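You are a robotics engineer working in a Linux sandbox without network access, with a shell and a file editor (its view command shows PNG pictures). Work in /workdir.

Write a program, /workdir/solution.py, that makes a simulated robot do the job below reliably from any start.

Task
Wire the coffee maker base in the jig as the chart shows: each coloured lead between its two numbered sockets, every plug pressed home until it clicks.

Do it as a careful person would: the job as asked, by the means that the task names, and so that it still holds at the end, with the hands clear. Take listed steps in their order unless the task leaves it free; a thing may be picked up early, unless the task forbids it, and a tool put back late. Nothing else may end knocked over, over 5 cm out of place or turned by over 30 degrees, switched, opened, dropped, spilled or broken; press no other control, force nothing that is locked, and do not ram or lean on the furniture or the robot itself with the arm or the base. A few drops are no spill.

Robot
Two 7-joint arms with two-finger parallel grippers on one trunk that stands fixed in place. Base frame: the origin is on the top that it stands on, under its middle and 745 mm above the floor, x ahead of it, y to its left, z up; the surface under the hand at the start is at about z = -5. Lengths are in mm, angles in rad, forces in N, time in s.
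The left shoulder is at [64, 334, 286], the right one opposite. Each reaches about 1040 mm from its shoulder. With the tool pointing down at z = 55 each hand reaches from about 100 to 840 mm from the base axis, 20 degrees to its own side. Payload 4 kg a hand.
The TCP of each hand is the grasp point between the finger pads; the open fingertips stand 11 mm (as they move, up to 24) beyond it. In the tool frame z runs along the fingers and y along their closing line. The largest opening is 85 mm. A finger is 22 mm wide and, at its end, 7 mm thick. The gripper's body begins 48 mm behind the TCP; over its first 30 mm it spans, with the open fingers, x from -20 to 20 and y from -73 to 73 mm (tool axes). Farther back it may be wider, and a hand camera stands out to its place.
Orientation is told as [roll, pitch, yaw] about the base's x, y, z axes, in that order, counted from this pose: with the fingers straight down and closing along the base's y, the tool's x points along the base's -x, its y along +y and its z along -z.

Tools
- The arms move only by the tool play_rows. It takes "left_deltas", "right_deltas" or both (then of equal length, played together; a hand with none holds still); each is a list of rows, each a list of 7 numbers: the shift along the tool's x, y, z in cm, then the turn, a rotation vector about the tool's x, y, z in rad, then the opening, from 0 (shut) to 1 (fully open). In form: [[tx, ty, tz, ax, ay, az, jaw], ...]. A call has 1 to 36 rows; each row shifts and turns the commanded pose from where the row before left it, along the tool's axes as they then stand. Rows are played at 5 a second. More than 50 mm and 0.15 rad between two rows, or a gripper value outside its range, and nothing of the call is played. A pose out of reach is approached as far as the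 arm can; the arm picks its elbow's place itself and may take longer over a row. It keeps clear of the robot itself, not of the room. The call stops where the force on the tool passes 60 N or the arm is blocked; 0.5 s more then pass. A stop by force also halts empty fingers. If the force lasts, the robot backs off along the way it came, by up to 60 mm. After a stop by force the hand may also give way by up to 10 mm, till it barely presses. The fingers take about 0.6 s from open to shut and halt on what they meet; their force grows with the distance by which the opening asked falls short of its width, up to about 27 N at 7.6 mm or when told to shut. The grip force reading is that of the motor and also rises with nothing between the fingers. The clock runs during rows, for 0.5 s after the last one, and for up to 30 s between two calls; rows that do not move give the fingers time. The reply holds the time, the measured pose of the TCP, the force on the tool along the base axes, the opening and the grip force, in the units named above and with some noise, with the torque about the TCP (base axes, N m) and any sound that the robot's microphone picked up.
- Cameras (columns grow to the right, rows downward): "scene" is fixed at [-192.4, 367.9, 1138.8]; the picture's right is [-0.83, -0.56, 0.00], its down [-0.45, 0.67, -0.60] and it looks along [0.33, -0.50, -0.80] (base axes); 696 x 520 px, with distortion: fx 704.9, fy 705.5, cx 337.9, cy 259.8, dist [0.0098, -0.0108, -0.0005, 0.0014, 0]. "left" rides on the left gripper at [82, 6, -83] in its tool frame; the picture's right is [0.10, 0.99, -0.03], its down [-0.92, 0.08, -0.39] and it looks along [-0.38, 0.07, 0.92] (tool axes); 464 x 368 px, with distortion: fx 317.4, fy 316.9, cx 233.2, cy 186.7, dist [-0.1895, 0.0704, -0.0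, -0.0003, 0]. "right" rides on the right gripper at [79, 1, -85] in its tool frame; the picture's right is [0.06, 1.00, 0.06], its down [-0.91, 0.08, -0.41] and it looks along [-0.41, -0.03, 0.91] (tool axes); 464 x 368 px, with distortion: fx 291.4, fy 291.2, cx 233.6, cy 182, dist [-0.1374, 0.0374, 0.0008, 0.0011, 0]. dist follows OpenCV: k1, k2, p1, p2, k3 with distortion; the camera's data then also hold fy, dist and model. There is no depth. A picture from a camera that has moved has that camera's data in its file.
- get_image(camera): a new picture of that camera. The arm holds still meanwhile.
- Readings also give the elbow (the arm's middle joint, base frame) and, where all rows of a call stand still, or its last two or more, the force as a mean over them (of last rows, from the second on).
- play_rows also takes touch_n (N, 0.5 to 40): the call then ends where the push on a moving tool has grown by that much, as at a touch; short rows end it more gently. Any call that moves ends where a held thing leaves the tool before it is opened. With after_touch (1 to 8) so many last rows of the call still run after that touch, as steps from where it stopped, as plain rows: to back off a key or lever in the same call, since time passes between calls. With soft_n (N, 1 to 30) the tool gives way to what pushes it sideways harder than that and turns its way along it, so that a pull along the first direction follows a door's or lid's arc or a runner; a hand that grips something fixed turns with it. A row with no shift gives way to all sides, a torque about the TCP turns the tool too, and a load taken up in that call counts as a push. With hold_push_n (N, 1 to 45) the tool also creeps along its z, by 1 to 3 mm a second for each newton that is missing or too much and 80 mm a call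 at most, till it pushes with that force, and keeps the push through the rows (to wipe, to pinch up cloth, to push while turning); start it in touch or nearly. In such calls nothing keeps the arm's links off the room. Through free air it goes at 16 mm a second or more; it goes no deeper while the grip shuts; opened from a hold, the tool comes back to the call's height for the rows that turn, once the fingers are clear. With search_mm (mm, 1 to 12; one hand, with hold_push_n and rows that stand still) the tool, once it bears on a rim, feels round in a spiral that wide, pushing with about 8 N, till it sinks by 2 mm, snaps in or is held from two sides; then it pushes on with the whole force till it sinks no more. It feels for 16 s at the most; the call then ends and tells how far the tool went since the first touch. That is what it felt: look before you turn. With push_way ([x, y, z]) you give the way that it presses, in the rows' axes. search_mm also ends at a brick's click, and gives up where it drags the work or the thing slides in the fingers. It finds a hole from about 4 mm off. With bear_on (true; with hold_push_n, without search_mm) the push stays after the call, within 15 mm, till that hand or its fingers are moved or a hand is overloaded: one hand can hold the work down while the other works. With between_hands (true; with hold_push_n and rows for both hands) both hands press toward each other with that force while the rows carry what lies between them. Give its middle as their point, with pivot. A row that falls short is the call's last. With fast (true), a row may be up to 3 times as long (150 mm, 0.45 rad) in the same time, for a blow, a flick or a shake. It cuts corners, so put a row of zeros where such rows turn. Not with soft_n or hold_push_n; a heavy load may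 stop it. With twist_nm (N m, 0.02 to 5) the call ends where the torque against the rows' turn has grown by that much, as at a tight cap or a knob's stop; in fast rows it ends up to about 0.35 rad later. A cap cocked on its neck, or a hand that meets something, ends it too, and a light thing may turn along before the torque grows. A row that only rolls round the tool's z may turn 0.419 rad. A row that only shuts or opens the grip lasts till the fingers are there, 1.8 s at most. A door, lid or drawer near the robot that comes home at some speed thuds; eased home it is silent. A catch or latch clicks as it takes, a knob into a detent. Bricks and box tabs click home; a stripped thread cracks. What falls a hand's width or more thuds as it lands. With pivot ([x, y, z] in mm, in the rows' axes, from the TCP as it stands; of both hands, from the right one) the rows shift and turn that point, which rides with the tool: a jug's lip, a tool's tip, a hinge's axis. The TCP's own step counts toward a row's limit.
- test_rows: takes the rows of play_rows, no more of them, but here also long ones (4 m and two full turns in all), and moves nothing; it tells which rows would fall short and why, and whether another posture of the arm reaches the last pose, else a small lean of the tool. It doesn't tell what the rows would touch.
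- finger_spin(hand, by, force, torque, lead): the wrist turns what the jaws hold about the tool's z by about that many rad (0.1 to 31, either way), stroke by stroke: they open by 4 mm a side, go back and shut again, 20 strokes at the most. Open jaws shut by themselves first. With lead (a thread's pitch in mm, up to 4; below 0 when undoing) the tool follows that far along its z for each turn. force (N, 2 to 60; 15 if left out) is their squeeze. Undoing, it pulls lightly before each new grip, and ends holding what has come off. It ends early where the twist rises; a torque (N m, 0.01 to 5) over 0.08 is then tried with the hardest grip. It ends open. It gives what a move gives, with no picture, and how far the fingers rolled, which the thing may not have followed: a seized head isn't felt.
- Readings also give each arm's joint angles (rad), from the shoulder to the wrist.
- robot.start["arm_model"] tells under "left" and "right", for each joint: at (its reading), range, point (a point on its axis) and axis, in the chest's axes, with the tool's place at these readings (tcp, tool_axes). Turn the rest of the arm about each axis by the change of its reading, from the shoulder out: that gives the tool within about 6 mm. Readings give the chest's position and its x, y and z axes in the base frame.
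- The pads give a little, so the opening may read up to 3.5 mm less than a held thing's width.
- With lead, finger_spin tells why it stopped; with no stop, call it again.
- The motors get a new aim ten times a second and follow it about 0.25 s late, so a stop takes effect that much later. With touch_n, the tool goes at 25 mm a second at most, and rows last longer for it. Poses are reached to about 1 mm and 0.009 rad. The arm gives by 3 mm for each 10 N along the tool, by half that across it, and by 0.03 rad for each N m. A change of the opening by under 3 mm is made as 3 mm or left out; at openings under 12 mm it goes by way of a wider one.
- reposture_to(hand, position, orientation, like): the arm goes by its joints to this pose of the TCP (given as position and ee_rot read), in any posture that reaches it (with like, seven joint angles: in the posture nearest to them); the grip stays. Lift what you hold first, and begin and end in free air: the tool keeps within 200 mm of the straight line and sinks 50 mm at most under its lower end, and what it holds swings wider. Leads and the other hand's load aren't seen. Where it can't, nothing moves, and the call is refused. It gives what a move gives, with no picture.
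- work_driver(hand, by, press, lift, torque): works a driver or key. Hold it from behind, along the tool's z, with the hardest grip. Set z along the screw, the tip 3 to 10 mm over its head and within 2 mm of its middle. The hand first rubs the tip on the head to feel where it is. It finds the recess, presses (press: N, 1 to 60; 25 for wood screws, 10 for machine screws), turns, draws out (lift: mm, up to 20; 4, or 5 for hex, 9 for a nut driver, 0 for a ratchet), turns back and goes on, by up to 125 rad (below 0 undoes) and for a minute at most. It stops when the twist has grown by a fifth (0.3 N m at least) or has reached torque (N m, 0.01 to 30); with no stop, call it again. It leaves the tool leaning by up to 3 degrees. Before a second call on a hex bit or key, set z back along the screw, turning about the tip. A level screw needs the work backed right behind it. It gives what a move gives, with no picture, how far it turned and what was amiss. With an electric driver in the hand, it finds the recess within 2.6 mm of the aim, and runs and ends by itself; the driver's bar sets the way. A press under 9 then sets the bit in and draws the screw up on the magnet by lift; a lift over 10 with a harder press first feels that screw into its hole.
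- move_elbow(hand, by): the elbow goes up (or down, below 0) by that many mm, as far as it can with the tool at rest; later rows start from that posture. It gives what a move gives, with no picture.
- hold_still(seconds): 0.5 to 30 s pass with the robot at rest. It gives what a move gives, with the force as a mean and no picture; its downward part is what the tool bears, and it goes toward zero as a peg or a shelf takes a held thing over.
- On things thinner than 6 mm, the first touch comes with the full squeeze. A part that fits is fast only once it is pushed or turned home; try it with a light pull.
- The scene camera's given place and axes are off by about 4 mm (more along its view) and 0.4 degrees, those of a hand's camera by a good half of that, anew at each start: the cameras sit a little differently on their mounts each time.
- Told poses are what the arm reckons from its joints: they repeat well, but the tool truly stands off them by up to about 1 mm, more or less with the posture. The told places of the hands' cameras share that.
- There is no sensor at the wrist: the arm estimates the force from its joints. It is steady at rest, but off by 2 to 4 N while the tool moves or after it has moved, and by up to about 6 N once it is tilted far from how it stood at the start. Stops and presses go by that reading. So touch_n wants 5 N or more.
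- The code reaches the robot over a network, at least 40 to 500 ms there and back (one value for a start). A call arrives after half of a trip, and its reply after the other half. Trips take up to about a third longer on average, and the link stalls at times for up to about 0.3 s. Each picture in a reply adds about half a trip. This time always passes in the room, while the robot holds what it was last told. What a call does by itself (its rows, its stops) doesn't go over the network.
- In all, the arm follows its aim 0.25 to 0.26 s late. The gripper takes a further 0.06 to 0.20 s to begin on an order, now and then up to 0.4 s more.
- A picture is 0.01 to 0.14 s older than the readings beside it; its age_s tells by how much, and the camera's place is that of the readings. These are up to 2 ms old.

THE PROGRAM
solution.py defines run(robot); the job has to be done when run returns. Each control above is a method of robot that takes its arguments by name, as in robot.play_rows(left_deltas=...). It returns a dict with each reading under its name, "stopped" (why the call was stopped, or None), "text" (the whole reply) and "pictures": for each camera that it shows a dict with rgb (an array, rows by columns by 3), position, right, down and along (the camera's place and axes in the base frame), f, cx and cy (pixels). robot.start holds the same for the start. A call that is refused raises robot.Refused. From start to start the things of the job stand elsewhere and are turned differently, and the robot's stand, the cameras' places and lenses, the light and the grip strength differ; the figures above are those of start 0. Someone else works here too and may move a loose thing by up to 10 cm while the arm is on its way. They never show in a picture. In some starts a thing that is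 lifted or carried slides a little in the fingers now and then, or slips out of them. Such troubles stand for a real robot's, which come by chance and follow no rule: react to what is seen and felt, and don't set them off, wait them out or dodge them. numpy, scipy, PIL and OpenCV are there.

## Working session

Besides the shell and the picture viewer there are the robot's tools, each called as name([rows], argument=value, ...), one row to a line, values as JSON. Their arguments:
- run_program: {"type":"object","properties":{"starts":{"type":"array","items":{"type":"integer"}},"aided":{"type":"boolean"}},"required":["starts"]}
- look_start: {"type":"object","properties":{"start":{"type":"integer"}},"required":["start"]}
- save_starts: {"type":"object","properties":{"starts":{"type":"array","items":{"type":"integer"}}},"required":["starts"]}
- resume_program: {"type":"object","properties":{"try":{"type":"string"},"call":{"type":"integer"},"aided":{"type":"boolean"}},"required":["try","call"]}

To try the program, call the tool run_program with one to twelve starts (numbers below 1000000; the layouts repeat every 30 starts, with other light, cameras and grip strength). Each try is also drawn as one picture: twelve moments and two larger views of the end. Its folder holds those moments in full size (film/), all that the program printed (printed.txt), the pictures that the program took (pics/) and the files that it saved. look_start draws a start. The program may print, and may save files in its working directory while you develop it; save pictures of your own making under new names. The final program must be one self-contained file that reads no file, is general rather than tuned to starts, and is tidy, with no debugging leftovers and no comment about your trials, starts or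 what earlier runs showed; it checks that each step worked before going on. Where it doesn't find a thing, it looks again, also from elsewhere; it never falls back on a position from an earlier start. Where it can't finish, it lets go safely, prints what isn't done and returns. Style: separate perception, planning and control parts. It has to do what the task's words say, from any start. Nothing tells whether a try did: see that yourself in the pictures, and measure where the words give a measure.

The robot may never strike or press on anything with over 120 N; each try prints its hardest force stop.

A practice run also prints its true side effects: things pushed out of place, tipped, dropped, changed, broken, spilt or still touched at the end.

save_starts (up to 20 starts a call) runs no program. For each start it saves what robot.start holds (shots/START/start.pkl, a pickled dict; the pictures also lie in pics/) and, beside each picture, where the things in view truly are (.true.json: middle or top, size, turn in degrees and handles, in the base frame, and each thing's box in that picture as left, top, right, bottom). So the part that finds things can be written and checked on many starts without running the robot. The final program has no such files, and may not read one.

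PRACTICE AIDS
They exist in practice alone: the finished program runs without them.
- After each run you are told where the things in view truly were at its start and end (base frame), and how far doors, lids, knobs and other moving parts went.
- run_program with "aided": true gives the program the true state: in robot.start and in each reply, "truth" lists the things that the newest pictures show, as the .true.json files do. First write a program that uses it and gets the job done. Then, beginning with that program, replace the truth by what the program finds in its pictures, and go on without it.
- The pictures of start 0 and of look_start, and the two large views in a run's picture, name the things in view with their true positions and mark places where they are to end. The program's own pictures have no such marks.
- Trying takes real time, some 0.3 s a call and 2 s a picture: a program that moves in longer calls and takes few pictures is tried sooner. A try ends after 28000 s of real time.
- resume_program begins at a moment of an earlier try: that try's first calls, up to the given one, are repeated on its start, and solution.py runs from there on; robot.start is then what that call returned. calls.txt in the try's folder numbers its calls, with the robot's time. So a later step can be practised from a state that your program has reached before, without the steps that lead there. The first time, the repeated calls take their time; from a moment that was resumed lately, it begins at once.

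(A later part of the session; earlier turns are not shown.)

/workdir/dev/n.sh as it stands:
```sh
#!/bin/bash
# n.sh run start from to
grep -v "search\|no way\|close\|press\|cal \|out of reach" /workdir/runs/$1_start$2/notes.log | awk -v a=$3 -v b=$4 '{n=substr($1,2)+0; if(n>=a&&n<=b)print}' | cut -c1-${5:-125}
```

run_program(starts=[60,65,66,67,68,69,70,72,77,79], aided=true)

```text
start 60: the program ran to its end; ended at 759 s after 412 calls; force stops 0; side effects: none; picture: runs/020_start60/film.png
truly, at the start (base frame, mm): brown lead middle [199.0, 24.0, 6.0]; brown plug middle [183.0, -43.0, 17.0], turned -149.0 degrees; brown plug middle [252.0, -59.0, 10.0], turned -56.0 degrees; blue lead middle [328.0, 53.0, 4.0]; blue plug middle [302.0, -28.0, 17.0], turned 178.0 degrees; blue plug middle [348.0, -29.0, 17.0], turned 178.0 degrees; red lead middle [206.0, -464.0, 4.0]; red plug middle [186.0, -382.0, 17.0], turned -2.0 degrees; red plug middle [233.0, -384.0, 17.0], turned -2.0 degrees; green lead middle [309.0, -468.0, 4.0]; green plug middle [289.0, -386.0, 17.0], turned -2.0 degrees; green plug middle [335.0, -387.0, 17.0], turned -2.0 degrees; wiring chart middle [532.0, -148.0, 133.0], turned -93.0 degrees; crate middle [606.0, -712.0, 32.0], turned -91.0 degrees; crate middle [665.0, 258.0, 55.0], turned -90.0 degrees
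truly, at the end (base frame, mm): brown lead middle [177.0, -104.0, 20.0]; brown plug middle [210.0, -186.0, 48.0], turned -120.0 degrees; brown plug middle [221.0, -118.0, 48.0], turned -134.0 degrees; blue lead middle [334.0, -157.0, 42.0]; blue plug middle [272.0, -119.0, 48.0], turned 150.0 degrees; blue plug middle [301.0, -288.0, 48.0], turned 165.0 degrees; red lead middle [191.0, -330.0, 30.0]; red plug middle [210.0, -233.0, 48.0], turned -30.0 degrees; red plug middle [234.0, -293.0, 48.0], turned 15.0 degrees; green lead middle [315.0, -243.0, 45.0]; green plug middle [279.0, -215.0, 48.0], turned 30.0 degrees; green plug middle [320.0, -127.0, 48.0], turned 45.0 degrees; crate middle [362.0, 331.0, 32.0], turned -1.0 degrees; crate middle [277.0, -756.0, 32.0], turned -17.0 degrees; crate middle [665.0, 258.0, 55.0], turned -90.0 degrees
All leads are wired.

start 65: the program ran to its end; ended at 581 s after 328 calls; force stops 0; side effects: none; picture: runs/020_start65/film.png
truly, at the start (base frame, mm): brown lead middle [218.0, 92.0, 7.0]; brown plug middle [197.0, 11.0, 18.0], turned -179.0 degrees; brown plug middle [240.0, 12.0, 18.0], turned -179.0 degrees; blue lead middle [313.0, 93.0, 7.0]; blue plug middle [293.0, 12.0, 18.0], turned -179.0 degrees; blue plug middle [336.0, 13.0, 18.0], turned -179.0 degrees; red lead middle [222.0, -427.0, 7.0]; red plug middle [200.0, -347.0, 18.0], turned 0.0 degrees; red plug middle [244.0, -346.0, 18.0], turned 1.0 degrees; green lead middle [346.0, -401.0, 11.0]; green plug middle [296.0, -346.0, 18.0], turned 0.0 degrees; green plug middle [349.0, -307.0, 7.0], turned 116.0 degrees; wiring chart middle [506.0, -109.0, 137.0], turned -93.0 degrees; crate middle [643.0, -627.0, 31.0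], turned -88.0 degrees; crate middle [321.0, -699.0, 31.0], turned 23.0 degrees
truly, at the end (base frame, mm): brown lead middle [160.0, -74.0, 23.0]; brown plug middle [214.0, -151.0, 47.0], turned -120.0 degrees; brown plug middle [222.0, -87.0, 47.0], turned -150.0 degrees; blue lead middle [335.0, -117.0, 39.0]; blue plug middle [268.0, -86.0, 47.0], turned 165.0 degrees; blue plug middle [305.0, -243.0, 47.0], turned 150.0 degrees; red lead middle [173.0, -278.0, 31.0]; red plug middle [215.0, -194.0, 47.0], turned -45.0 degrees; red plug middle [238.0, -250.0, 47.0], turned -30.0 degrees; green lead middle [351.0, -162.0, 50.0]; green plug middle [311.0, -93.0, 47.0], turned 0.0 degrees; green plug middle [282.0, -171.0, 47.0], turned 105.0 degrees; crate middle [321.0, -699.0, 31.0], turned 23.0 degrees; crate middle [338.0, 374.0, 31.0], turned 2.0 degrees; crate middle [642.0, 311.0, 56.0], turned -91.0 degrees
All leads are wired.

start 66: the program ran to its end; ended at 616 s after 356 calls; force stops 0; side effects: none; picture: runs/020_start66/film.png
truly, at the start (base frame, mm): brown lead middle [193.0, 45.0, 4.0]; brown plug middle [178.0, -38.0, 16.0], turned -175.0 degrees; brown plug middle [223.0, -34.0, 16.0], turned -175.0 degrees; blue lead middle [293.0, 54.0, 4.0]; blue plug middle [278.0, -29.0, 16.0], turned -175.0 degrees; blue plug middle [324.0, -25.0, 16.0], turned -175.0 degrees; red lead middle [253.0, -452.0, 8.0]; red plug middle [208.0, -394.0, 16.0], turned 5.0 degrees; red plug middle [273.0, -360.0, 6.0], turned 37.0 degrees; green lead middle [339.0, -464.0, 4.0]; green plug middle [309.0, -386.0, 16.0], turned 5.0 degrees; green plug middle [354.0, -382.0, 16.0], turned 5.0 degrees; wiring chart middle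 [613.0, -182.0, 119.0], turned -83.0 degrees; crate middle [669.0, -629.0, 87.0], turned -93.0 degrees; crate middle [600.0, 277.0, 59.0], turned -83.0 degrees
truly, at the end (base frame, mm): brown lead middle [142.0, -128.0, 26.0]; brown plug middle [209.0, -197.0, 46.0], turned -120.0 degrees; brown plug middle [211.0, -130.0, 46.0], turned -135.0 degrees; blue lead middle [326.0, -153.0, 41.0]; blue plug middle [260.0, -125.0, 46.0], turned 165.0 degrees; blue plug middle [310.0, -286.0, 46.0], turned 165.0 degrees; red lead middle [195.0, -331.0, 28.0]; red plug middle [213.0, -242.0, 46.0], turned -45.0 degrees; red plug middle [244.0, -299.0, 46.0], turned 15.0 degrees; green lead middle [319.0, -242.0, 43.0]; green plug middle [279.0, -217.0, 46.0], turned 45.0 degrees; green plug middle [308.0, -128.0, 47.0], turned 45.0 degrees; crate middle [600.0, 277.0, 59.0], turned -83.0 degrees; crate middle [303.0, 358.0, 32.0], turned 8.0 degrees; crate middle [343.0, -781.0, 32.0], turned -1.0 degrees
All leads are wired.

start 67: the program ran to its end; ended at 611 s after 351 calls; force stops 0; side effects: none; picture: runs/020_start67/film.png
truly, at the start (base frame, mm): brown lead middle [240.0, 73.0, 1.0]; brown plug middle [228.0, -9.0, 12.0], turned -173.0 degrees; brown plug middle [271.0, -4.0, 12.0], turned -173.0 degrees; blue lead middle [334.0, 84.0, 1.0]; blue plug middle [322.0, 1.0, 12.0], turned -173.0 degrees; blue plug middle [365.0, 6.0, 12.0], turned -173.0 degrees; red lead middle [300.0, -442.0, 1.0]; red plug middle [269.0, -365.0, 12.0], turned 7.0 degrees; red plug middle [312.0, -360.0, 12.0], turned 7.0 degrees; green lead middle [422.0, -383.0, -1.0]; green plug middle [363.0, -354.0, 12.0], turned 7.0 degrees; green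 plug middle [395.0, -313.0, 0.0], turned 147.0 degrees; crate middle [450.0, -660.0, 30.0], turned 13.0 degrees; wiring chart middle [530.0, -80.0, 119.0], turned -92.0 degrees; crate middle [727.0, -570.0, 30.0], turned -76.0 degrees
truly, at the end (base frame, mm): brown lead middle [196.0, -103.0, 20.0]; brown plug middle [263.0, -169.0, 41.0], turned -120.0 degrees; brown plug middle [263.0, -106.0, 41.0], turned -135.0 degrees; blue lead middle [373.0, -121.0, 34.0]; blue plug middle [308.0, -100.0, 42.0], turned -180.0 degrees; blue plug middle [360.0, -250.0, 42.0], turned 165.0 degrees; red lead middle [260.0, -302.0, 19.0]; red plug middle [268.0, -212.0, 41.0], turned -30.0 degrees; red plug middle [299.0, -264.0, 41.0], turned 30.0 degrees; green lead middle [370.0, -210.0, 41.0]; green plug middle [329.0, -186.0, 42.0], turned 30.0 degrees; green plug middle [354.0, -100.0, 42.0], turned 60.0 degrees; crate middle [341.0, 389.0, 30.0], turned 17.0 degrees; crate middle [648.0, 352.0, 52.0], turned -82.0 degrees; crate middle [450.0, -660.0, 30.0], turned 13.0 degrees
All leads are wired.

start 68: the program ran to its end; ended at 758 s after 416 calls; force stops 0; side effects: none; picture: runs/020_start68/film.png
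truly, at the start (base frame, mm): 
truly, at the end (base frame, mm): brown lead middle [156.0, -169.0, 20.0]; brown plug middle [208.0, -247.0, 44.0], turned -120.0 degrees; brown plug middle [218.0, -183.0, 44.0], turned -150.0 degrees; blue lead middle [326.0, -215.0, 36.0]; blue plug middle [265.0, -183.0, 44.0], turned 165.0 degrees; blue plug middle [294.0, -341.0, 44.0], turned 165.0 degrees; red lead middle [245.0, -332.0, 47.0]; red plug middle [230.0, -339.0, 44.0], turned 180.0 degrees; red plug middle [214.0, -289.0, 44.0], turned 60.0 degrees; green lead middle [313.0, -302.0, 41.0]; green plug middle [273.0, -273.0, 44.0], turned 30.0 degrees; green plug middle [310.0, -191.0, 45.0], turned 45.0 degrees; crate middle [365.0, 308.0, 30.0], turned 1.0 degrees; crate middle [278.0, -762.0, 30.0], turned -4.0 degrees; crate middle [647.0, 216.0, 53.0], turned -100.0 degrees
All leads are wired.

start 69: the program ran to its end; ended at 632 s after 357 calls; force stops 0; side effects: none; picture: runs/020_start69/film.png
truly, at the start (base frame, mm): brown lead middle [238.0, 74.0, 1.0]; brown plug middle [211.0, -5.0, 13.0], turned 176.0 degrees; brown plug middle [253.0, -8.0, 13.0], turned 176.0 degrees; blue lead middle [331.0, 67.0, 1.0]; blue plug middle [305.0, -12.0, 13.0], turned 176.0 degrees; blue plug middle [348.0, -15.0, 13.0], turned 176.0 degrees; red lead middle [190.0, -405.0, 3.0]; red plug middle [212.0, -306.0, 11.0], turned 54.0 degrees; red plug middle [229.0, -365.0, 13.0], turned 1.0 degrees; green lead middle [296.0, -451.0, 1.0]; green plug middle [280.0, -369.0, 13.0], turned -4.0 degrees; green plug middle [322.0, -372.0, 13.0], turned -4.0 degrees; wiring chart middle [618.0, -220.0, 126.0], turned -84.0 degrees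; crate middle [306.0, -773.0, 25.0], turned -2.0 degrees; crate middle [612.0, -658.0, 25.0], turned -98.0 degrees; crate middle [384.0, 333.0, 25.0], turned 0.0 degrees
truly, at the end (base frame, mm): brown lead middle [164.0, -91.0, 18.0]; brown plug middle [215.0, -169.0, 41.0], turned -120.0 degrees; brown plug middle [227.0, -106.0, 41.0], turned -150.0 degrees; blue lead middle [335.0, -143.0, 33.0]; blue plug middle [273.0, -109.0, 41.0], turned 165.0 degrees; blue plug middle [296.0, -265.0, 41.0], turned 150.0 degrees; red lead middle [179.0, -302.0, 26.0]; red plug middle [213.0, -211.0, 42.0], turned -46.0 degrees; red plug middle [232.0, -268.0, 41.0], turned -15.0 degrees; green lead middle [317.0, -228.0, 39.0]; green plug middle [278.0, -197.0, 41.0], turned 29.0 degrees; green plug middle [317.0, -118.0, 41.0], turned 45.0 degrees; crate middle [384.0, 333.0, 25.0], turned 0.0 degrees; crate middle [306.0, -773.0, 25.0], turned -2.0 degrees; crate middle [687.0, 311.0, 53.0], turned -92.0 degrees
All leads are wired.

start 70: the program ran to its end; ended at 727 s after 413 calls; force stops 0; side effects: none; picture: runs/020_start70/film.png
truly, at the start (base frame, mm): 
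truly, at the end (base frame, mm): brown lead middle [221.0, -50.0, 22.0]; brown plug middle [278.0, -126.0, 46.0], turned -120.0 degrees; brown plug middle [283.0, -63.0, 46.0], turned -150.0 degrees; blue lead middle [397.0, -89.0, 36.0]; blue plug middle [328.0, -61.0, 46.0], turned 165.0 degrees; blue plug middle [368.0, -212.0, 46.0], turned 150.0 degrees; red lead middle [248.0, -242.0, 40.0]; red plug middle [280.0, -168.0, 46.0], turned -45.0 degrees; red plug middle [303.0, -221.0, 47.0], turned -30.0 degrees; green lead middle [386.0, -172.0, 43.0]; green plug middle [342.0, -147.0, 47.0], turned 30.0 degrees; green plug middle [373.0, -65.0, 46.0], turned 60.0 degrees; crate middle [410.0, 391.0, 35.0], turned 6.0 degrees; crate middle [393.0, -637.0, 35.0], turned 1.0 degrees; crate middle [689.0, 349.0, 56.0], turned -93.0 degrees
All leads are wired.

start 72: the program ran to its end; ended at 728 s after 397 calls; force stops 0; side effects: none; picture: runs/020_start72/film.png
truly, at the start (base frame, mm): brown lead middle [193.0, 109.0, 3.0]; brown plug middle [164.0, 47.0, 13.0], turned -177.0 degrees; brown plug middle [210.0, 16.0, 2.0], turned -83.0 degrees; blue lead middle [283.0, 134.0, 0.0]; blue plug middle [265.0, 52.0, 13.0], turned -177.0 degrees; blue plug middle [311.0, 54.0, 13.0], turned -177.0 degrees; red lead middle [208.0, -390.0, 0.0]; red plug middle [182.0, -311.0, 13.0], turned 3.0 degrees; red plug middle [227.0, -308.0, 13.0], turned 3.0 degrees; green lead middle [309.0, -385.0, 0.0]; green plug middle [282.0, -306.0, 13.0], turned 3.0 degrees; green plug middle [328.0, -303.0, 13.0], turned 3.0 degrees; wiring chart middle [543.0, -198.0, 122.0], turned -87.0 degrees; crate middle [625.0, -599.0, 27.0], turned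 -90.0 degrees; crate middle [282.0, -686.0, 27.0], turned 14.0 degrees
truly, at the end (base frame, mm): brown lead middle [154.0, -37.0, 15.0]; brown plug middle [189.0, -114.0, 44.0], turned -106.0 degrees; brown plug middle [194.0, -46.0, 43.0], turned -150.0 degrees; blue lead middle [312.0, -78.0, 38.0]; blue plug middle [243.0, -43.0, 43.0], turned 165.0 degrees; blue plug middle [287.0, -206.0, 43.0], turned 165.0 degrees; red lead middle [177.0, -256.0, 26.0]; red plug middle [193.0, -160.0, 43.0], turned -30.0 degrees; red plug middle [221.0, -217.0, 43.0], turned 15.0 degrees; green lead middle [298.0, -162.0, 41.0]; green plug middle [258.0, -136.0, 43.0], turned 30.0 degrees; green plug middle [291.0, -47.0, 43.0], turned 45.0 degrees; crate middle [282.0, -686.0, 27.0], turned 14.0 degrees; crate middle [612.0, 380.0, 53.0], turned -86.0 degrees; crate middle [328.0, 441.0, 27.0], turned 6.0 degrees
All leads are wired.

start 77: the program ran to its end; ended at 1416 s after 734 calls; force stops 0; side effects: none; picture: runs/020_start77/film.png
truly, at the start (base frame, mm): brown lead middle [234.0, 113.0, 4.0]; brown plug middle [222.0, 30.0, 15.0], turned -173.0 degrees; brown plug middle [266.0, 35.0, 15.0], turned -173.0 degrees; blue lead middle [343.0, 94.0, 24.0]; blue plug middle [319.0, 42.0, 15.0], turned -173.0 degrees; blue plug middle [368.0, 11.0, 4.0], turned -40.0 degrees; red lead middle [295.0, -403.0, 4.0]; red plug middle [264.0, -325.0, 15.0], turned 7.0 degrees; red plug middle [308.0, -320.0, 15.0], turned 7.0 degrees; green lead middle [393.0, -392.0, 4.0]; green plug middle [361.0, -314.0, 15.0], turned 7.0 degrees; green plug middle [405.0, -309.0, 15.0], turned 7.0 degrees; wiring chart middle [661.0, -142.0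, 137.0], turned -71.0 degrees; crate middle [439.0, -626.0, 28.0], turned 5.0 degrees
truly, at the end (base frame, mm): brown lead middle [190.0, -61.0, 25.0]; brown plug middle [257.0, -129.0, 45.0], turned -121.0 degrees; brown plug middle [257.0, -63.0, 45.0], turned -135.0 degrees; blue lead middle [363.0, -125.0, 59.0]; blue plug middle [306.0, -57.0, 46.0], turned 161.0 degrees; blue plug middle [358.0, -213.0, 48.0], turned 166.0 degrees; red lead middle [223.0, -255.0, 27.0]; red plug middle [262.0, -173.0, 45.0], turned -45.0 degrees; red plug middle [291.0, -227.0, 45.0], turned -30.0 degrees; green lead middle [369.0, -165.0, 41.0]; green plug middle [327.0, -145.0, 46.0], turned 60.0 degrees; green plug middle [352.0, -57.0, 46.0], turned 60.0 degrees; crate middle [305.0, 415.0, 28.0], turned 3.0 degrees; crate middle [652.0, 368.0, 53.0], turned -84.0 degrees; crate middle [439.0, -626.0, 28.0], turned 5.0 degrees
All leads are wired.

start 79: the program ran to its end; ended at 639 s after 367 calls; force stops 0; side effects: none; picture: runs/020_start79/film.png
truly, at the start (base frame, mm): brown lead middle [284.0, 89.0, 3.0]; brown plug middle [255.0, 10.0, 15.0], turned 175.0 degrees; brown plug middle [301.0, 6.0, 15.0], turned 176.0 degrees; blue lead middle [385.0, 81.0, 3.0]; blue plug middle [356.0, 2.0, 15.0], turned 175.0 degrees; blue plug middle [402.0, -2.0, 15.0], turned 176.0 degrees; red lead middle [271.0, -363.0, 11.0]; red plug middle [227.0, -347.0, 15.0], turned -5.0 degrees; red plug middle [273.0, -318.0, 3.0], turned -91.0 degrees; green lead middle [345.0, -438.0, 3.0]; green plug middle [328.0, -355.0, 15.0], turned -5.0 degrees; green plug middle [374.0, -359.0, 15.0], turned -4.0 degrees; wiring chart middle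 [596.0, -263.0, 116.0], turned -105.0 degrees; crate middle [310.0, -710.0, 29.0], turned 10.0 degrees; crate middle [636.0, -691.0, 29.0], turned -94.0 degrees
truly, at the end (base frame, mm): brown lead middle [209.0, -74.0, 20.0]; brown plug middle [259.0, -153.0, 46.0], turned -120.0 degrees; brown plug middle [273.0, -86.0, 46.0], turned -150.0 degrees; blue lead middle [386.0, -129.0, 39.0]; blue plug middle [323.0, -89.0, 46.0], turned 150.0 degrees; blue plug middle [345.0, -258.0, 46.0], turned 150.0 degrees; red lead middle [270.0, -283.0, 34.0]; red plug middle [256.0, -199.0, 46.0], turned -45.0 degrees; red plug middle [278.0, -260.0, 46.0], turned 15.0 degrees; green lead middle [361.0, -214.0, 44.0]; green plug middle [325.0, -184.0, 46.0], turned 16.0 degrees; green plug middle [370.0, -99.0, 46.0], turned 45.0 degrees; crate middle [310.0, -710.0, 29.0], turned 10.0 degrees; crate middle [443.0, 392.0, 29.0], turned -4.0 degrees
All leads are wired.
```

```bash
cd /workdir && for s in 60 68 70 72 79; do echo "== $s"; grep "MOVE\|SETB\|EXC" runs/020_start$s/notes.log | awk 'NR>6' | sed 's/MOVE //; s/SETBACK/!/' | cut -c1-125; done; echo == 77; dev/n.sh 020 77 230 999 125 | grep -v "entry\|aim\|offered\|unwound" | awk '/probe/{n++; next} {if(n){print "   probes",n; n=0} print}'; grep -c "no way" runs/020_start*/notes.log | tr '\n' ' '
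```

```text
== 60
#228 brown 2.6 l x-88>3 h150 x t3/0 turn28
#263 brown 11.3 r x-14>0 h179 x t18/66 turn40 at[-2.3 127.8 83.5] then 0.0 l x-14>0 h165 x t94/10 turn-14
#267 ! a brown plug seems to have been moved
#280 brown 12.9 r x-14>0 h158 x t27/59 turn20 at[-4.6 127.4 85.3] then 0.0 l x-14>1 h135 x t92/0 turn-23
#289 ! the fingers missed a brown plug
#304 brown 20.6 l x-16>0 h144 y t0/0 turn15 s29 to[-20.0 164.3]
#331 brown 9.3 l x-14>0 h105 y t42/50 turn-58
#342 ! there is no way to carry a brown plug
#363 brown 9.5 r x-14>0 h-176 x t1/48 turn20 at[43.4 127.6 83.5] then 0.0 l x-14>1 h135 x t90/10 turn-49
== 68
#238 red 5.4 r x-26>4 h-30 x t20/20 turn60
#270 red 24.1 r x-78>0 h34 y t29/29 turn-15 s52 to[-63.8 -165.1]
#297 red 12.9 r x-53>0 h-101 x t47/63 turn100 at[-50.2 -134.2 81.5] then 0.0 l x-53>0 h-120 x t102/40 turn-19
#349 red 9.7 r x69>0 h-135 x t19/0 turn-32
#383 red 10.4 r x67>5 h90 x t8/40 turn196
== 70
#237 red 4.0 l x-67>4 h-135 x t0/0 turn-49
#271 red 21.9 r x-15>0 h-143 y t14/14 turn-45 s36 to[5.3 -180.7]
#298 red 9.3 r x-14>0 h-126 x t18/61 turn40 at[7.1 -137.6 83.5] then 0.0 l x-14>5 h-120 x t91/0 turn6
#313 ! the left hand can't get to the other one
#332 red 22.8 r x3>0 h-165 x t14/14 turn-30 s28 to[72.3 -181.6]
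#359 red 9.0 r x58>0 h173 x t0/48 turn-20 at[41.4 -141.7 83.5] then 0.0 l x58>5 h-120 x t90/0 turn67
== 72
#229 brown 13.2 r x-24>0 h-180 x t34/53 turn60 at[-2.7 127.9 83.5] then 0.0 l x-24>0 h105 x t94/10 turn-75
#233 ! a brown plug seems to have been moved
#246 brown 13.8 r x-23>0 h-180 x t34/53 turn60 at[-2.7 127.9 83.5] then 0.0 l x-23>0 h105 x t94/10 turn-75
#260 ! there is no way to carry a brown plug
#287 brown 3.2 l x-73>3 h165 x t0/0 turn71
#321 brown 20.5 r x-22>0 h147 y t0/0 turn15 s28 to[-21.2 164.7]
#348 brown 9.6 r x-18>0 h-176 x t3/48 turn20 at[42.8 127.8 83.5] then 0.0 l x-18>1 h120 x t92/10 turn-64
== 79
#232 red 12.8 l x-25>0 h44 x t5/31 turn-60 at[-6.5 -129.3 85.0] then 0.0 r x-25>0 h-150 x t89/0 turn166
#241 ! the fingers missed a red plug
#256 red 13.7 r x-21>0 h-122 x t26/57 turn120 at[6.0 -179.9 47.0] then 0.0 l x-21>0 h-105 x t92/20 turn18
#309 red 6.0 r x79>5 h-75 x t30/40 turn41
#337 red 3.3 l x-73>4 h-135 x t0/0 turn-60
== 77
#234 laid err[41.3 -3.3 0.7] yaw-10 tilt60/62
#247 SETBACK a blue plug is no longer where it was
#268 measure left 5 0.44 0.12 4.00 err[0.32 -0.07 0.25] yaw9 tilt91/90
#269 MOVE blue 22.8 l x110>0 h138 y t0/0 turn-30 s45 to[142.5 193.5]
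#276 grip 2.00 13.87 [0.8 0.6 1.5] [25.5] err[1.3 -0.1 0.2] yaw8 tilt91/90
#281 laid err[28.4 -20.7 -0.4] yaw-28 tilt91/90
#292 SETBACK a blue plug is no longer where it was
#310 measure left 4 0.27 0.13 4.00 err[0.62 -0.50 0.80] yaw120 tilt90/90
#313 MOVE blue 9.6 r x119>0 h-162 x t0/61 turn20 at[88.2 174.3 82.0] then 0.0 l x119>6 h75 x t90/0 turn-123
#317 SETBACK a blue plug seems to have been moved
#329 measure right 4 0.29 0.15 4.00 err[0.66 -0.69 0.65] yaw35 tilt88/90
#330 MOVE blue 10.4 r x119>0 h-178 x t2/48 turn0.0 at[42.1 173.0 83.5] then 0.0 l x119>6 h75 x t88/0 turn-107
#337 grip 0.90 13.87 [0.5 -8.7 18.4] [19.5] err[3.7 -0.7 -0.3] yaw117 tilt88/90
#339 SETBACK the fingers missed a blue plug
#345 measure right 2 0.17 1.00 2.00 err[0.2 -0.7 1.3] yaw-1 tilt0/0
#346 MOVE green 4.0 r x27>8 h-30 x t0/0 turn54
#353 grip 13.90 13.90 [0.5 -0.3 2.2] [25.8] err[0.2 -0.7 1.3] yaw0 tilt0/0
   probes 1
#363 in err[0.76 -0.02 -0.00] yaw0 tilt0/0
#371 measure right 2 0.20 1.00 2.00 err[0.42 -0.32 1.17] yaw-0 tilt0/0
#372 MOVE green 2.2 r x72>7 h-30 x t0/0 turn143
#379 grip 13.90 13.90 [1.6 -1.4 1.2] [25.2] err[0.42 -0.32 1.18] yaw-0 tilt0/0
   probes 1
#389 in err[0.46 -0.34 -0.08] yaw0 tilt0/0
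#419 measure left 5 0.45 0.10 4.00 err[-0.93 0.75 0.10] yaw-1 tilt89/88
#419 SETBACK no hand can take a blue plug
#434 measure left 5 0.47 0.09 4.00 err[-0.77 0.79 0.13] yaw-1 tilt89/88
#437 MOVE blue 34.6 r x114>0 h-176 x t0/0 turn0 s13 to[99.7 240.1]
#444 grip 2.00 13.87 [0.6 0.4 1.3] [25.7] err[-0.8 4.8 0.1] yaw8 tilt89/86
#449 laid err[-0.3 6.4 2.1] yaw21 tilt89/90
#463 measure right 4 0.34 0.14 4.00 err[1.01 -0.51 0.42] yaw-28 tilt90/90
#464 MOVE blue 10.2 r x106>0 h-173 x t0/48 turn20 at[87.7 172.8 83.5] then 0.0 l x106>6 h75 x t90/0 turn-112
#471 grip 2.40 13.87 [-3.2 -6.2 16.0] [21.2] err[1.01 0.49 -0.58] yaw34 tilt90/90
#473 SETBACK the fingers missed a blue plug
#486 measure right 4 0.35 0.14 4.00 err[1.02 -0.53 0.32] yaw-66 tilt90/90
#487 MOVE blue 11.0 r x108>0 h-173 x t10/44 turn20 at[87.6 172.8 83.5] then 0.0 l x108>6 h75 x t90/0 turn-112
#494 grip 3.20 13.87 [-1.6 -3.3 11.6] [3.6] err[2.0 -0.5 -0.7] yaw-23 tilt90/90
#496 SETBACK the fingers missed a blue plug
#508 measure right 4 0.30 0.14 4.00 err[0.93 -1.10 0.52] yaw136 tilt90/90
#509 MOVE blue 11.9 r x108>0 h-177 x t15/61 turn20 at[87.2 128.0 83.5] then 0.0 l x108>6 h75 x t90/0 turn-108
#516 grip 8.00 13.87 [-2.0 -3.7 11.1] [18.5] err[1.9 -4.1 -1.5] yaw-169 tilt90/96
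#518 SETBACK the fingers missed a blue plug
#530 measure right 4 0.38 0.14 4.00 err[0.34 -0.83 0.50] yaw-44 tilt90/90
#531 MOVE blue 12.8 r x114>0 h172 x t0/35 turn0.0 at[41.2 127.0 85.3] then 0.0 l x114>6 h75 x t90/0 turn-97
#538 grip 5.30 13.87 [1.2 0.2 3.0] [25.8] err[-0.66 -0.83 -0.50] yaw-16 tilt90/90
#552 SETBACK a blue plug isn't held out as it should be
#570 measure right 4 0.38 0.11 3.93 err[0.77 0.22 -0.32] yaw-2 tilt89/90
#573 MOVE blue 33.3 l x46>0 h76 x t0/0 turn0 s12 to[165.8 53.6]
#580 grip 2.40 13.87 [-0.2 0.9 1.6] [26.3] err[3.8 -0.8 -0.3] yaw9 tilt89/90
#585 laid err[3.2 -2.1 1.0] yaw12 tilt89/90
#609 SETBACK a blue plug is no longer where it was
#630 measure left 5 0.45 0.03 4.00 err[-0.81 0.60 0.34] yaw15 tilt83/88
#631 MOVE blue 12.7 l x195>0 h75 x t7/59 turn-40 at[129.2 94.9 83.5] then 0.0 r x195>0 h105 x t78/20 turn30
#638 grip 6.50 13.87 [-0.1 -1.1 1.7] [25.4] err[-1.8 1.6 0.3] yaw-8 tilt83/85
#653 grip 0.00 13.87 [6.4 -1.9 3.1] [21.4] err[-2.5 -7.4 4.2] yaw-63 tilt40/61
#660 SETBACK the fingers missed a blue plug
#680 measure right 4 0.25 0.14 4.00 err[0.61 0.05 0.69] yaw113 tilt92/90
#683 MOVE blue 9.3 l x147>0 h62 x t2/35 turn20 at[128.9 51.4 85.3] then 0.0 r x147>6 h75 x t92/10 turn13
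#690 grip 6.50 13.87 [1.1 0.5 5.0] [25.7] err[-0.40 0.05 -0.31] yaw-96 tilt92/90
#705 grip 13.90 13.87 [4.1 1.0 0.5] [26.0] err[0.1 2.0 -1.3] yaw-2 tilt65/68
   probes 1
#721 in err[0.9 0.8 -2.2] yaw-1 tilt0/2
runs/020_start60/notes.log:1 runs/020_start65/notes.log:0 runs/020_start66/notes.log:0 runs/020_start67/notes.log:0 runs/020_start68/notes.log:0 runs/020_start69/notes.log:0 runs/020_start70/notes.log:0 runs/020_start72/notes.log:1 runs/020_start77/notes.log:14 runs/020_start79/notes.log:0 
```

```bash
cd /workdir && wc -l src/*.py && cat src/80_job.py src/76_fitter.py
```

```text
    17 src/00_head.py
   121 src/10_geometry.py
   171 src/20_models.py
    91 src/30_view.py
    53 src/31_colours.py
    38 src/32_sockets.py
    84 src/33_jig.py
    71 src/34_chart.py
   200 src/35_plugs.py
    77 src/36_held.py
   175 src/50_motion.py
    71 src/52_cords.py
   182 src/54_grasps.py
   114 src/55_handover.py
    91 src/56_laying.py
    39 src/58_pins.py
   184 src/70_arm.py
   116 src/72_cell.py
   125 src/74_scout.py
   245 src/76_fitter.py
   115 src/80_job.py
  2380 total
ROUNDS, MOVES_PER_ROUND = 3, 7  # how often the leads are gone through, and how many moves one lead gets each time


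class Job:
    """Wires one lead after the other, and starts a step afresh if it fails."""

    def __init__(self, robot):
        self.cell = Cell(robot)
        self.scout, self.fitter = Scout(self.cell), Fitter(self.cell)
        self.failed = []  # the grasps of the moves that went wrong
        self.begun = set()  # the colours of the leads that have been handled
        self.trouble = "a plug came out again"

    def wired(self, colour):
        return sum(plug.socket > 0 for plug in self.cell.lead(colour)) == 2

    def order(self):
        """The leads as the chart lists them, but those last with a fallen plug: they need the most room."""
        return sorted(self.cell.chart.wiring, key=lambda colour: any(plug.tilt > 1 for plug in self.cell.lead(colour)))

    def doubted(self, move):
        """The move, made costlier if it begins as a failed one did."""
        move.cost += sum(3 * np.exp(-norm(move.grasp.p - grasp.p) / 15 - move.grasp.angle_to(grasp))
                         for grasp in self.failed)
        return move

    def moves_for(self, plug, arm):
        """Takes a close look at a plug with this arm, and returns all that could be done with it."""
        cell = self.cell
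        views = self.scout.measure(plug, arm)
        cords = cord_points(views, cell.jig, cell.plugs)
        if plug.stands_in(cell.jig.holes()):
            return hole_moves(cell, plug, cords)
        cord = trace_cord(views, cell.jig, plug, CORD_LENGTH / 2)
        if plug.colour not in self.begun:
            plug.winding = first_winding(cell.jig, plug, cell.mate(plug), cord)
        return hole_moves(cell, plug, cords) + handover_moves(cell, plug, cords) + cord_moves(cell, plug, cord, cords)

    def next_moves(self, colour):
        """The moves that could come next with a lead. A plug that lies loose comes first, unless it is hard to take."""
        cell, prospects, moves = self.cell, [], []
        for plug in cell.lead(colour):
            if not plug.socket:
                best = min(hole_moves(cell, plug), key=lambda move: move.cost, default=None)
                prospects.append((plug.stands_in(cell.jig.holes()), best.cost if best else np.inf,
                                  plug, best.arm if best else self.scout.handiest(plug.middle)[0]))
        for _, _, plug, arm in sorted(prospects, key=lambda prospect: prospect[:2]):
            if all(move.cost > LAYING for move in moves):
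                moves += map(self.doubted, self.moves_for(plug, arm))
        return sorted(moves, key=lambda move: move.cost)

    def advance(self, colour):
        """Makes the next move with a lead."""
        self.scout.search([colour])
        for move in self.next_moves(colour)[:60]:
            self.cell.engage(move.arm)
            way = self.fitter.way_for(move)
            note('MOVE' if way else 'no way', colour, show(move, self.cell.jig))  #D
            if way is not None:
                self.begun.add(colour)
                self.failed.append(move.grasp)
                self.fitter.perform(move, way)
                self.failed.pop()
                return
        raise Setback(f"no hand can take a {colour} plug")

    def attempt(self, step, *arguments):
        """Runs one step, and returns whether it worked."""
        try:
            step(*arguments)
        except Setback as setback:
            note('SETBACK', setback)  #D
            self.trouble = str(setback)
            return False
        return True

    def prepare(self):
        cell, scout = self.cell, self.scout
        if cell.survey is None:
            scout.find_jig()
        if cell.chart is None:
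            scout.read_chart()
        for arm in cell.arms:
            scout.calibrate(arm)
        self.attempt(scout.search, list(cell.chart.wiring))

    def wire(self, colour):
        for _ in range(MOVES_PER_ROUND):
            if not self.wired(colour):
                self.attempt(self.advance, colour)

    def withdraw(self, afresh=False):
        for arm in sorted(self.cell.arms, key=lambda arm: arm in self.cell.parked):
            if not self.attempt(self.cell.park, arm, afresh):
                self.attempt(self.cell.park, arm, True)

    def run(self):
        undone = ["all"]
        if any(self.attempt(self.prepare) for _ in range(ROUNDS)):
            for _ in range(ROUNDS):
                for colour in self.order():
                    self.wire(colour)
                if not self.attempt(self.scout.inspect):
                    self.withdraw(afresh=True)
                    self.attempt(self.scout.inspect)
                undone = [colour for colour in self.cell.chart.wiring if not self.wired(colour)]
                if not undone:
                    break
                self.withdraw(afresh=True)
        self.withdraw()
        print(f"Leads not wired: {', '.join(undone)} ({self.trouble})." if undone else "All leads are wired.")


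def run(robot):
    Job(robot).run()
class Fitter:
    """Carries out the moves: takes plugs up, and presses them into their holes or lays them down."""

    def __init__(self, cell):
        self.cell = cell
        self.doubted = None  # the place of the plug that last seemed to have been moved

    def carries(self, move, grasp, spin, held):
        """The ways to lift a plug and carry it to over its goal on which it hangs free and its cord stays slack.

        While its mate isn't in a socket they keep low, since a raised cord levers the mate out of its rack.
        """
        cell, plug, home = self.cell, move.plug, move.goal @ held.inverse()
        space, mate = cell.space(move.arm, plug), cell.mate(plug)

        def lowest(pose):
            if move.dangle:
                return pose.outward(20 * UP) - (move.dangle + 15) * UP
            return (pose @ held).outward(-PIN_LENGTH * plug.scale * UP)

        over_jig = SOCKET_TOP * cell.jig.scale + np.array([15, 30, 46])
        for height in over_jig[-1:] if mate.socket else over_jig if move.socket else (42, *over_jig):
            over = home.shifted(UP * max(0.0, space.bench + height - lowest(home)[2]))
            extra = space.headroom(over.p, over.R, plug.width)
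            lifted = space.above(grasp.shifted((PIN_LENGTH + 8) * UP), plug.width, extra)
            for way, _ in routes(space, lifted, spin, over, plug.width, extra, move.turn):
                ends = np.array([lowest(pose) for pose in paced(lifted, way, 8, 0.3)])
                stretch = max(norm(pose.outward(20 * UP) - mate.middle) for pose in way) + move.dangle
                if space.distance(ends).min() > (14 if move.dangle else 8) and stretch < CORD_LENGTH:
                    yield lifted, way

    def way_for(self, move):
        """The way to over the plug, if the robot can do the whole move after it; else None."""
        arm, grasp, home = move.arm, move.grasp, move.goal @ move.hold
        entry = grasp.shifted(ENTRY * entry_way(grasp.R))
        carries = self.carries(move, grasp, arm.reach.spin(grasp.p, grasp.R), move.hold.inverse())
        for lifted, carry in itertools.islice(carries, 2):
            then = [entry], [grasp], [lifted], carry, [home if move.onward else home.shifted(-10 * UP)]
            way = self.cell.way_to(arm, self.cell.space(arm).above(entry, arm.opening), then)
            if way is not None:
                return way
        return None

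    def perform(self, move, way):
        moves = [move, move.onward] if move.onward else [move]
        try:
            held = self.pick(move, way)
            self.carry(move, held)
            if move.onward:
                held = self.hand_over(move, held)
                self.carry(move.onward, held)
            if move.dangle:
                self.lay(move, held)
            else:
                self.insert(moves[-1], held)
        except Setback:
            for move in moves:
                if move.arm.holding:
                    self.lower(move)
            raise
        finally:
            for move in moves:
                if move.arm not in self.cell.parked:
                    self.let_go(move.arm)

    def check_place(self, arm, plug):
        """Looks once more, from just over a plug, that it hasn't been moved, unless the fingers hide it."""
        if arm.look().shows(plug.at(BODY_MIDDLE + CORNERS * (BODY_HALF + 1))).mean() < 0.6:
            return
        seen = follow_plug(arm.view, self.cell.jig, plug, 2.0, 0.1)
        note('entry', seen and (seen.misfit, seen.views, arm.pose.R.T @ (seen.plug.middle - plug.middle), seen.plug.pose.angle_to(plug.pose)), truly(plug))  #D
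        sight = unit(plug.middle - arm.view.pose.p)
        moved = seen is None or seen.misfit > 0.55 or norm(np.cross(seen.plug.middle - plug.middle, sight)) > 3
        if moved and (self.doubted is None or norm(self.doubted - plug.middle) > 3):
            self.doubted = plug.middle
            raise Setback(f"a {plug.colour} plug seems to have been moved")

    def pick(self, move, way):
        """Takes hold of the plug where it stands or lies. Returns its pose in the tool's frame."""
        arm, back = move.arm, entry_way(move.grasp.R)
        arm.opening = move.opening
        arm.follow(way)
        arm.follow([move.grasp.shifted(ENTRY * back)], step=20)
        self.check_place(arm, move.plug)
        return self.grip(move, back)

    def grip(self, move, back):
        """Brings the fingers onto the plug from the side back, and shuts them. Returns its pose in the tool's frame."""
        arm, plug, grasp = move.arm, move.plug, move.grasp
        if arm.close_in(grasp.p, back, (14, 5, 0)):
            note('met', arm.pose.p - grasp.p)  #D
            if norm(arm.pose.p - grasp.p) > 3:
                raise Setback(f"the fingers met something beside a {plug.colour} plug")
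            arm.play([arm.aim.shifted(0.7 * back)])
        held = arm.pose.inverse() @ plug.pose
        arm.grip(0.0)
        note('grip', arm.width, plug.width, arm.force, arm.reading('grasp_force'), truly(plug))  #D
        width = 2 * SLEEVE_RADIUS * plug.scale if move.onward else plug.width
        if not (arm.width < 8 if move.dangle else -2 < arm.width - width < 1.6):
            arm.grip(move.opening)
            raise Setback(f"the fingers missed a {plug.colour} plug")
        if not (move.dangle or move.onward):
            squeezed = held.R[:, np.abs(held.R[1]).argmax()]
            R = swing(squeezed, np.array([0, np.sign(squeezed[1]), 0])) @ held.R
            held = plug_at(plug.colour, held.outward(BODY_MIDDLE * plug.scale) * (1, 0, 1), R, plug.scale).pose
        return held

    def carry(self, move, held):
        """Lifts and carries a plug; slowly, and ready to stop, if its cord may be caught somewhere."""
        arm, home, width = move.arm, move.goal @ held.inverse(), move.arm.width
        standing = move.plug.stands_in(self.cell.jig.holes())
        pace = {"step": 16, "turn": 0.1} if standing else {"step": 5, "turn": 0.06, "touch_n": 1.3 * TOUCH}
        for lifted, way in self.carries(move, arm.aim, arm.spin, held):
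            if arm.can_follow([lifted], way, [home]):
                arm.follow([lifted], **pace)
                arm.follow(way, **pace)
                for pose in way:
                    move.plug.move_to(pose @ held)
                if arm.width < width - 3:
                    raise Setback(f"a {move.plug.colour} plug slipped out of the fingers")
                return
        raise Setback(f"there is no way to carry a {move.plug.colour} plug")

    def hand_over(self, move, held):
        """The other hand takes the plug that is held out to it. Returns the plug's pose in that hand's frame."""
        cell, plug, onward = self.cell, move.plug, move.onward
        giver, taker = move.arm, onward.arm
        giver.follow([move.goal @ held.inverse()], step=12)
        plug.move_to(giver.pose @ held)
        way = cell.way_to(taker, onward.grasp @ Pose(-STANDOFF * UP), [[onward.grasp]])
        if way is None:
            raise Setback(f"the {taker.side} hand can't get to the other one")
        leaving, taker.opening = taker, onward.opening
        cell.parked.discard(taker)
        try:
            taker.follow(way)
            for distance in (2 * ENTRY, ENTRY):
                taker.follow([onward.grasp @ Pose(-distance * UP)], step=15)
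                seen = follow_plug(taker.look(), cell.jig, plug, (2.5, 2.0, 0.4), (0.04, 0.15, 0.2))
                note('offered', seen and (seen.misfit, seen.views, plug.pose.inward(seen.plug.pose.p), truly(seen.plug)), truly(plug))  #D
                if seen is None or seen.misfit > 0.55:
                    raise Setback(f"a {plug.colour} plug isn't held out as it should be")
                plug.move_to(seen.plug.pose)
            taker.follow([onward.grasp @ Pose(-ENTRY * UP)])
            held, leaving = self.grip(onward, -onward.grasp.R[:, 2]), giver
        finally:
            leaving.release()
            leaving.follow([leaving.aim @ Pose(-STANDOFF * UP)], step=20)
            cell.park(leaving)
        return held

    def lay(self, move, held):
        """Sets a dangling plug on the bench, and draws its cord out from it."""
        arm, plug, home = move.arm, move.plug, move.goal @ held.inverse()
        toward_plug = unit((move.goal.p - home.outward(20 * UP)) * (1, 1, 0))
        arm.follow([home.shifted(0.7 * move.dangle * toward_plug + (move.dangle + 25) * UP)], step=12)
        arm.feel(home.p - arm.aim.p, TOUCH, 4.0)
        plug.move_to(arm.pose @ held)
        plug.laid += (plug.middle,)
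        note('laid', truly(plug))  #D

    def take_aim(self, move, held):
        """Looks at the hole and at the plug in the fingers. Returns the hole's place, and guesses for the pin's."""
        cell, arm, plug, hole = self.cell, move.arm, move.plug, move.goal.p
        view, guesses = cell.look(arm), PinGuesses(arm.pose.R[:, 1])
        offset = held_offset(view, cell.jig, Plug(plug.colour, arm.pose @ held, plug.scale))
        if offset is not None:
            guesses.see(*offset)
        pixel = find_socket(view, hole, cell.jig.scale, 2.5)
        if pixel is not None:
            hole = view.on_plane(pixel, hole)
        note('aim', offset and offset[0], pixel is not None and hole - move.goal.p, truly(Plug(plug.colour, arm.pose @ held, plug.scale)))  #D
        return hole, guesses

    def find_hole(self, move, held):
        """Tries the pin on the hole until it sinks in."""
        arm, plug = move.arm, move.plug
        hole, guesses = self.take_aim(move, held)
        tip = held.outward(-PIN_LENGTH * plug.scale * UP)
        for _ in range(16):
            guess = guesses.likeliest()
            arm.close_in(hole - guess - arm.pose.R @ tip, UP, (8, 4, 1))
            arm.feel(-(PIN_LENGTH + 12) * UP, PROBE if move.socket else TOUCH)
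            reached = arm.pose.outward(tip) - hole
            note('probe', guess, reached, arm.force, truly(Plug(plug.colour, arm.pose @ held, plug.scale)))  #D
            if arm.width < plug.width - 3:
                raise Setback(f"a {plug.colour} plug slipped out of the fingers")
            if reached[2] + guess[2] < -3.5:
                arm.play([arm.aim.shifted((arm.pose.p - arm.aim.p) * (1, 1, 0))])
                return
            guesses.feel(reached)
            arm.play([arm.aim.shifted(rise * UP) for rise in (3, 6, 9, 12)])
        raise Setback(f"a {plug.colour} plug doesn't go into its hole")

    def press(self, arm, force):
        """Presses straight down, and eases off again. Returns how far the hand sank."""
        top = arm.pose.p[2]
        if force > PUSH:
            arm.play([arm.aim.shifted(-depth * UP) for depth in (2, 4)])
        if not arm.feel(-25 * UP, float(np.clip(force - arm.force[2], TOUCH, PUSH)), 1.0 if force > PUSH else 1.5):
            arm.play([arm.pose])
        note('press', force, top - arm.pose.p[2], arm.force, len(self.cell.link.sounds))  #D
        return top - arm.pose.p[2]

    def press_on_top(self, arm, plug):
        """Lets go of a plug that stands in its socket, and presses it with the shut fingertips."""
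        arm.grip(arm.width + RELEASE)
        R = arm.aim.R
        edge = R @ (np.clip(-100 * R[2, 0], -10, 10), 0, fingertip_reach(0))
        over = Pose(plug.at(2 * BODY_MIDDLE) + (PIN_LENGTH + 6) * UP - edge, R)
        arm.follow([arm.aim.shifted((over.p[2] - arm.aim.p[2]) * UP), over], step=8)
        arm.grip(0.0)
        arm.feel(-(PIN_LENGTH + 12) * UP, TOUCH)
        self.press(arm, HARDEST)
        arm.follow([over], step=8)

    def insert(self, move, held):
        link, arm, plug = self.cell.link, move.arm, move.plug
        clicks = link.clicks
        self.find_hole(move, held)
        plug.move_to(move.goal)
        if move.socket:
            if self.press(arm, PUSH) > 0.5 or link.clicks == clicks:
                self.press(arm, HARDEST if link.clicks == clicks else PUSH)
            if link.clicks == clicks:
                self.press_on_top(arm, plug)
            if link.clicks == clicks:
                raise Setback(f"a {plug.colour} plug didn't click")
            plug.socket = move.socket
        else:
            plug.racked += 1
        note('in', truly(plug))  #D

    def lower(self, move):
        """After a setback: sets down what the fingers still hold, and notes where the plug has got to."""
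        arm = move.arm
        arm.feel(UP * min(0.0, self.cell.jig.bench + 24 - arm.aim.p[2]), TOUCH, 4.0)
        move.plug.move_to(arm.pose @ move.hold.inverse())
        self.cell.lose(move.plug)

    def let_go(self, arm):
        arm.release()
        arm.follow([self.cell.space(arm).above(arm.aim, arm.opening)], step=20)
```

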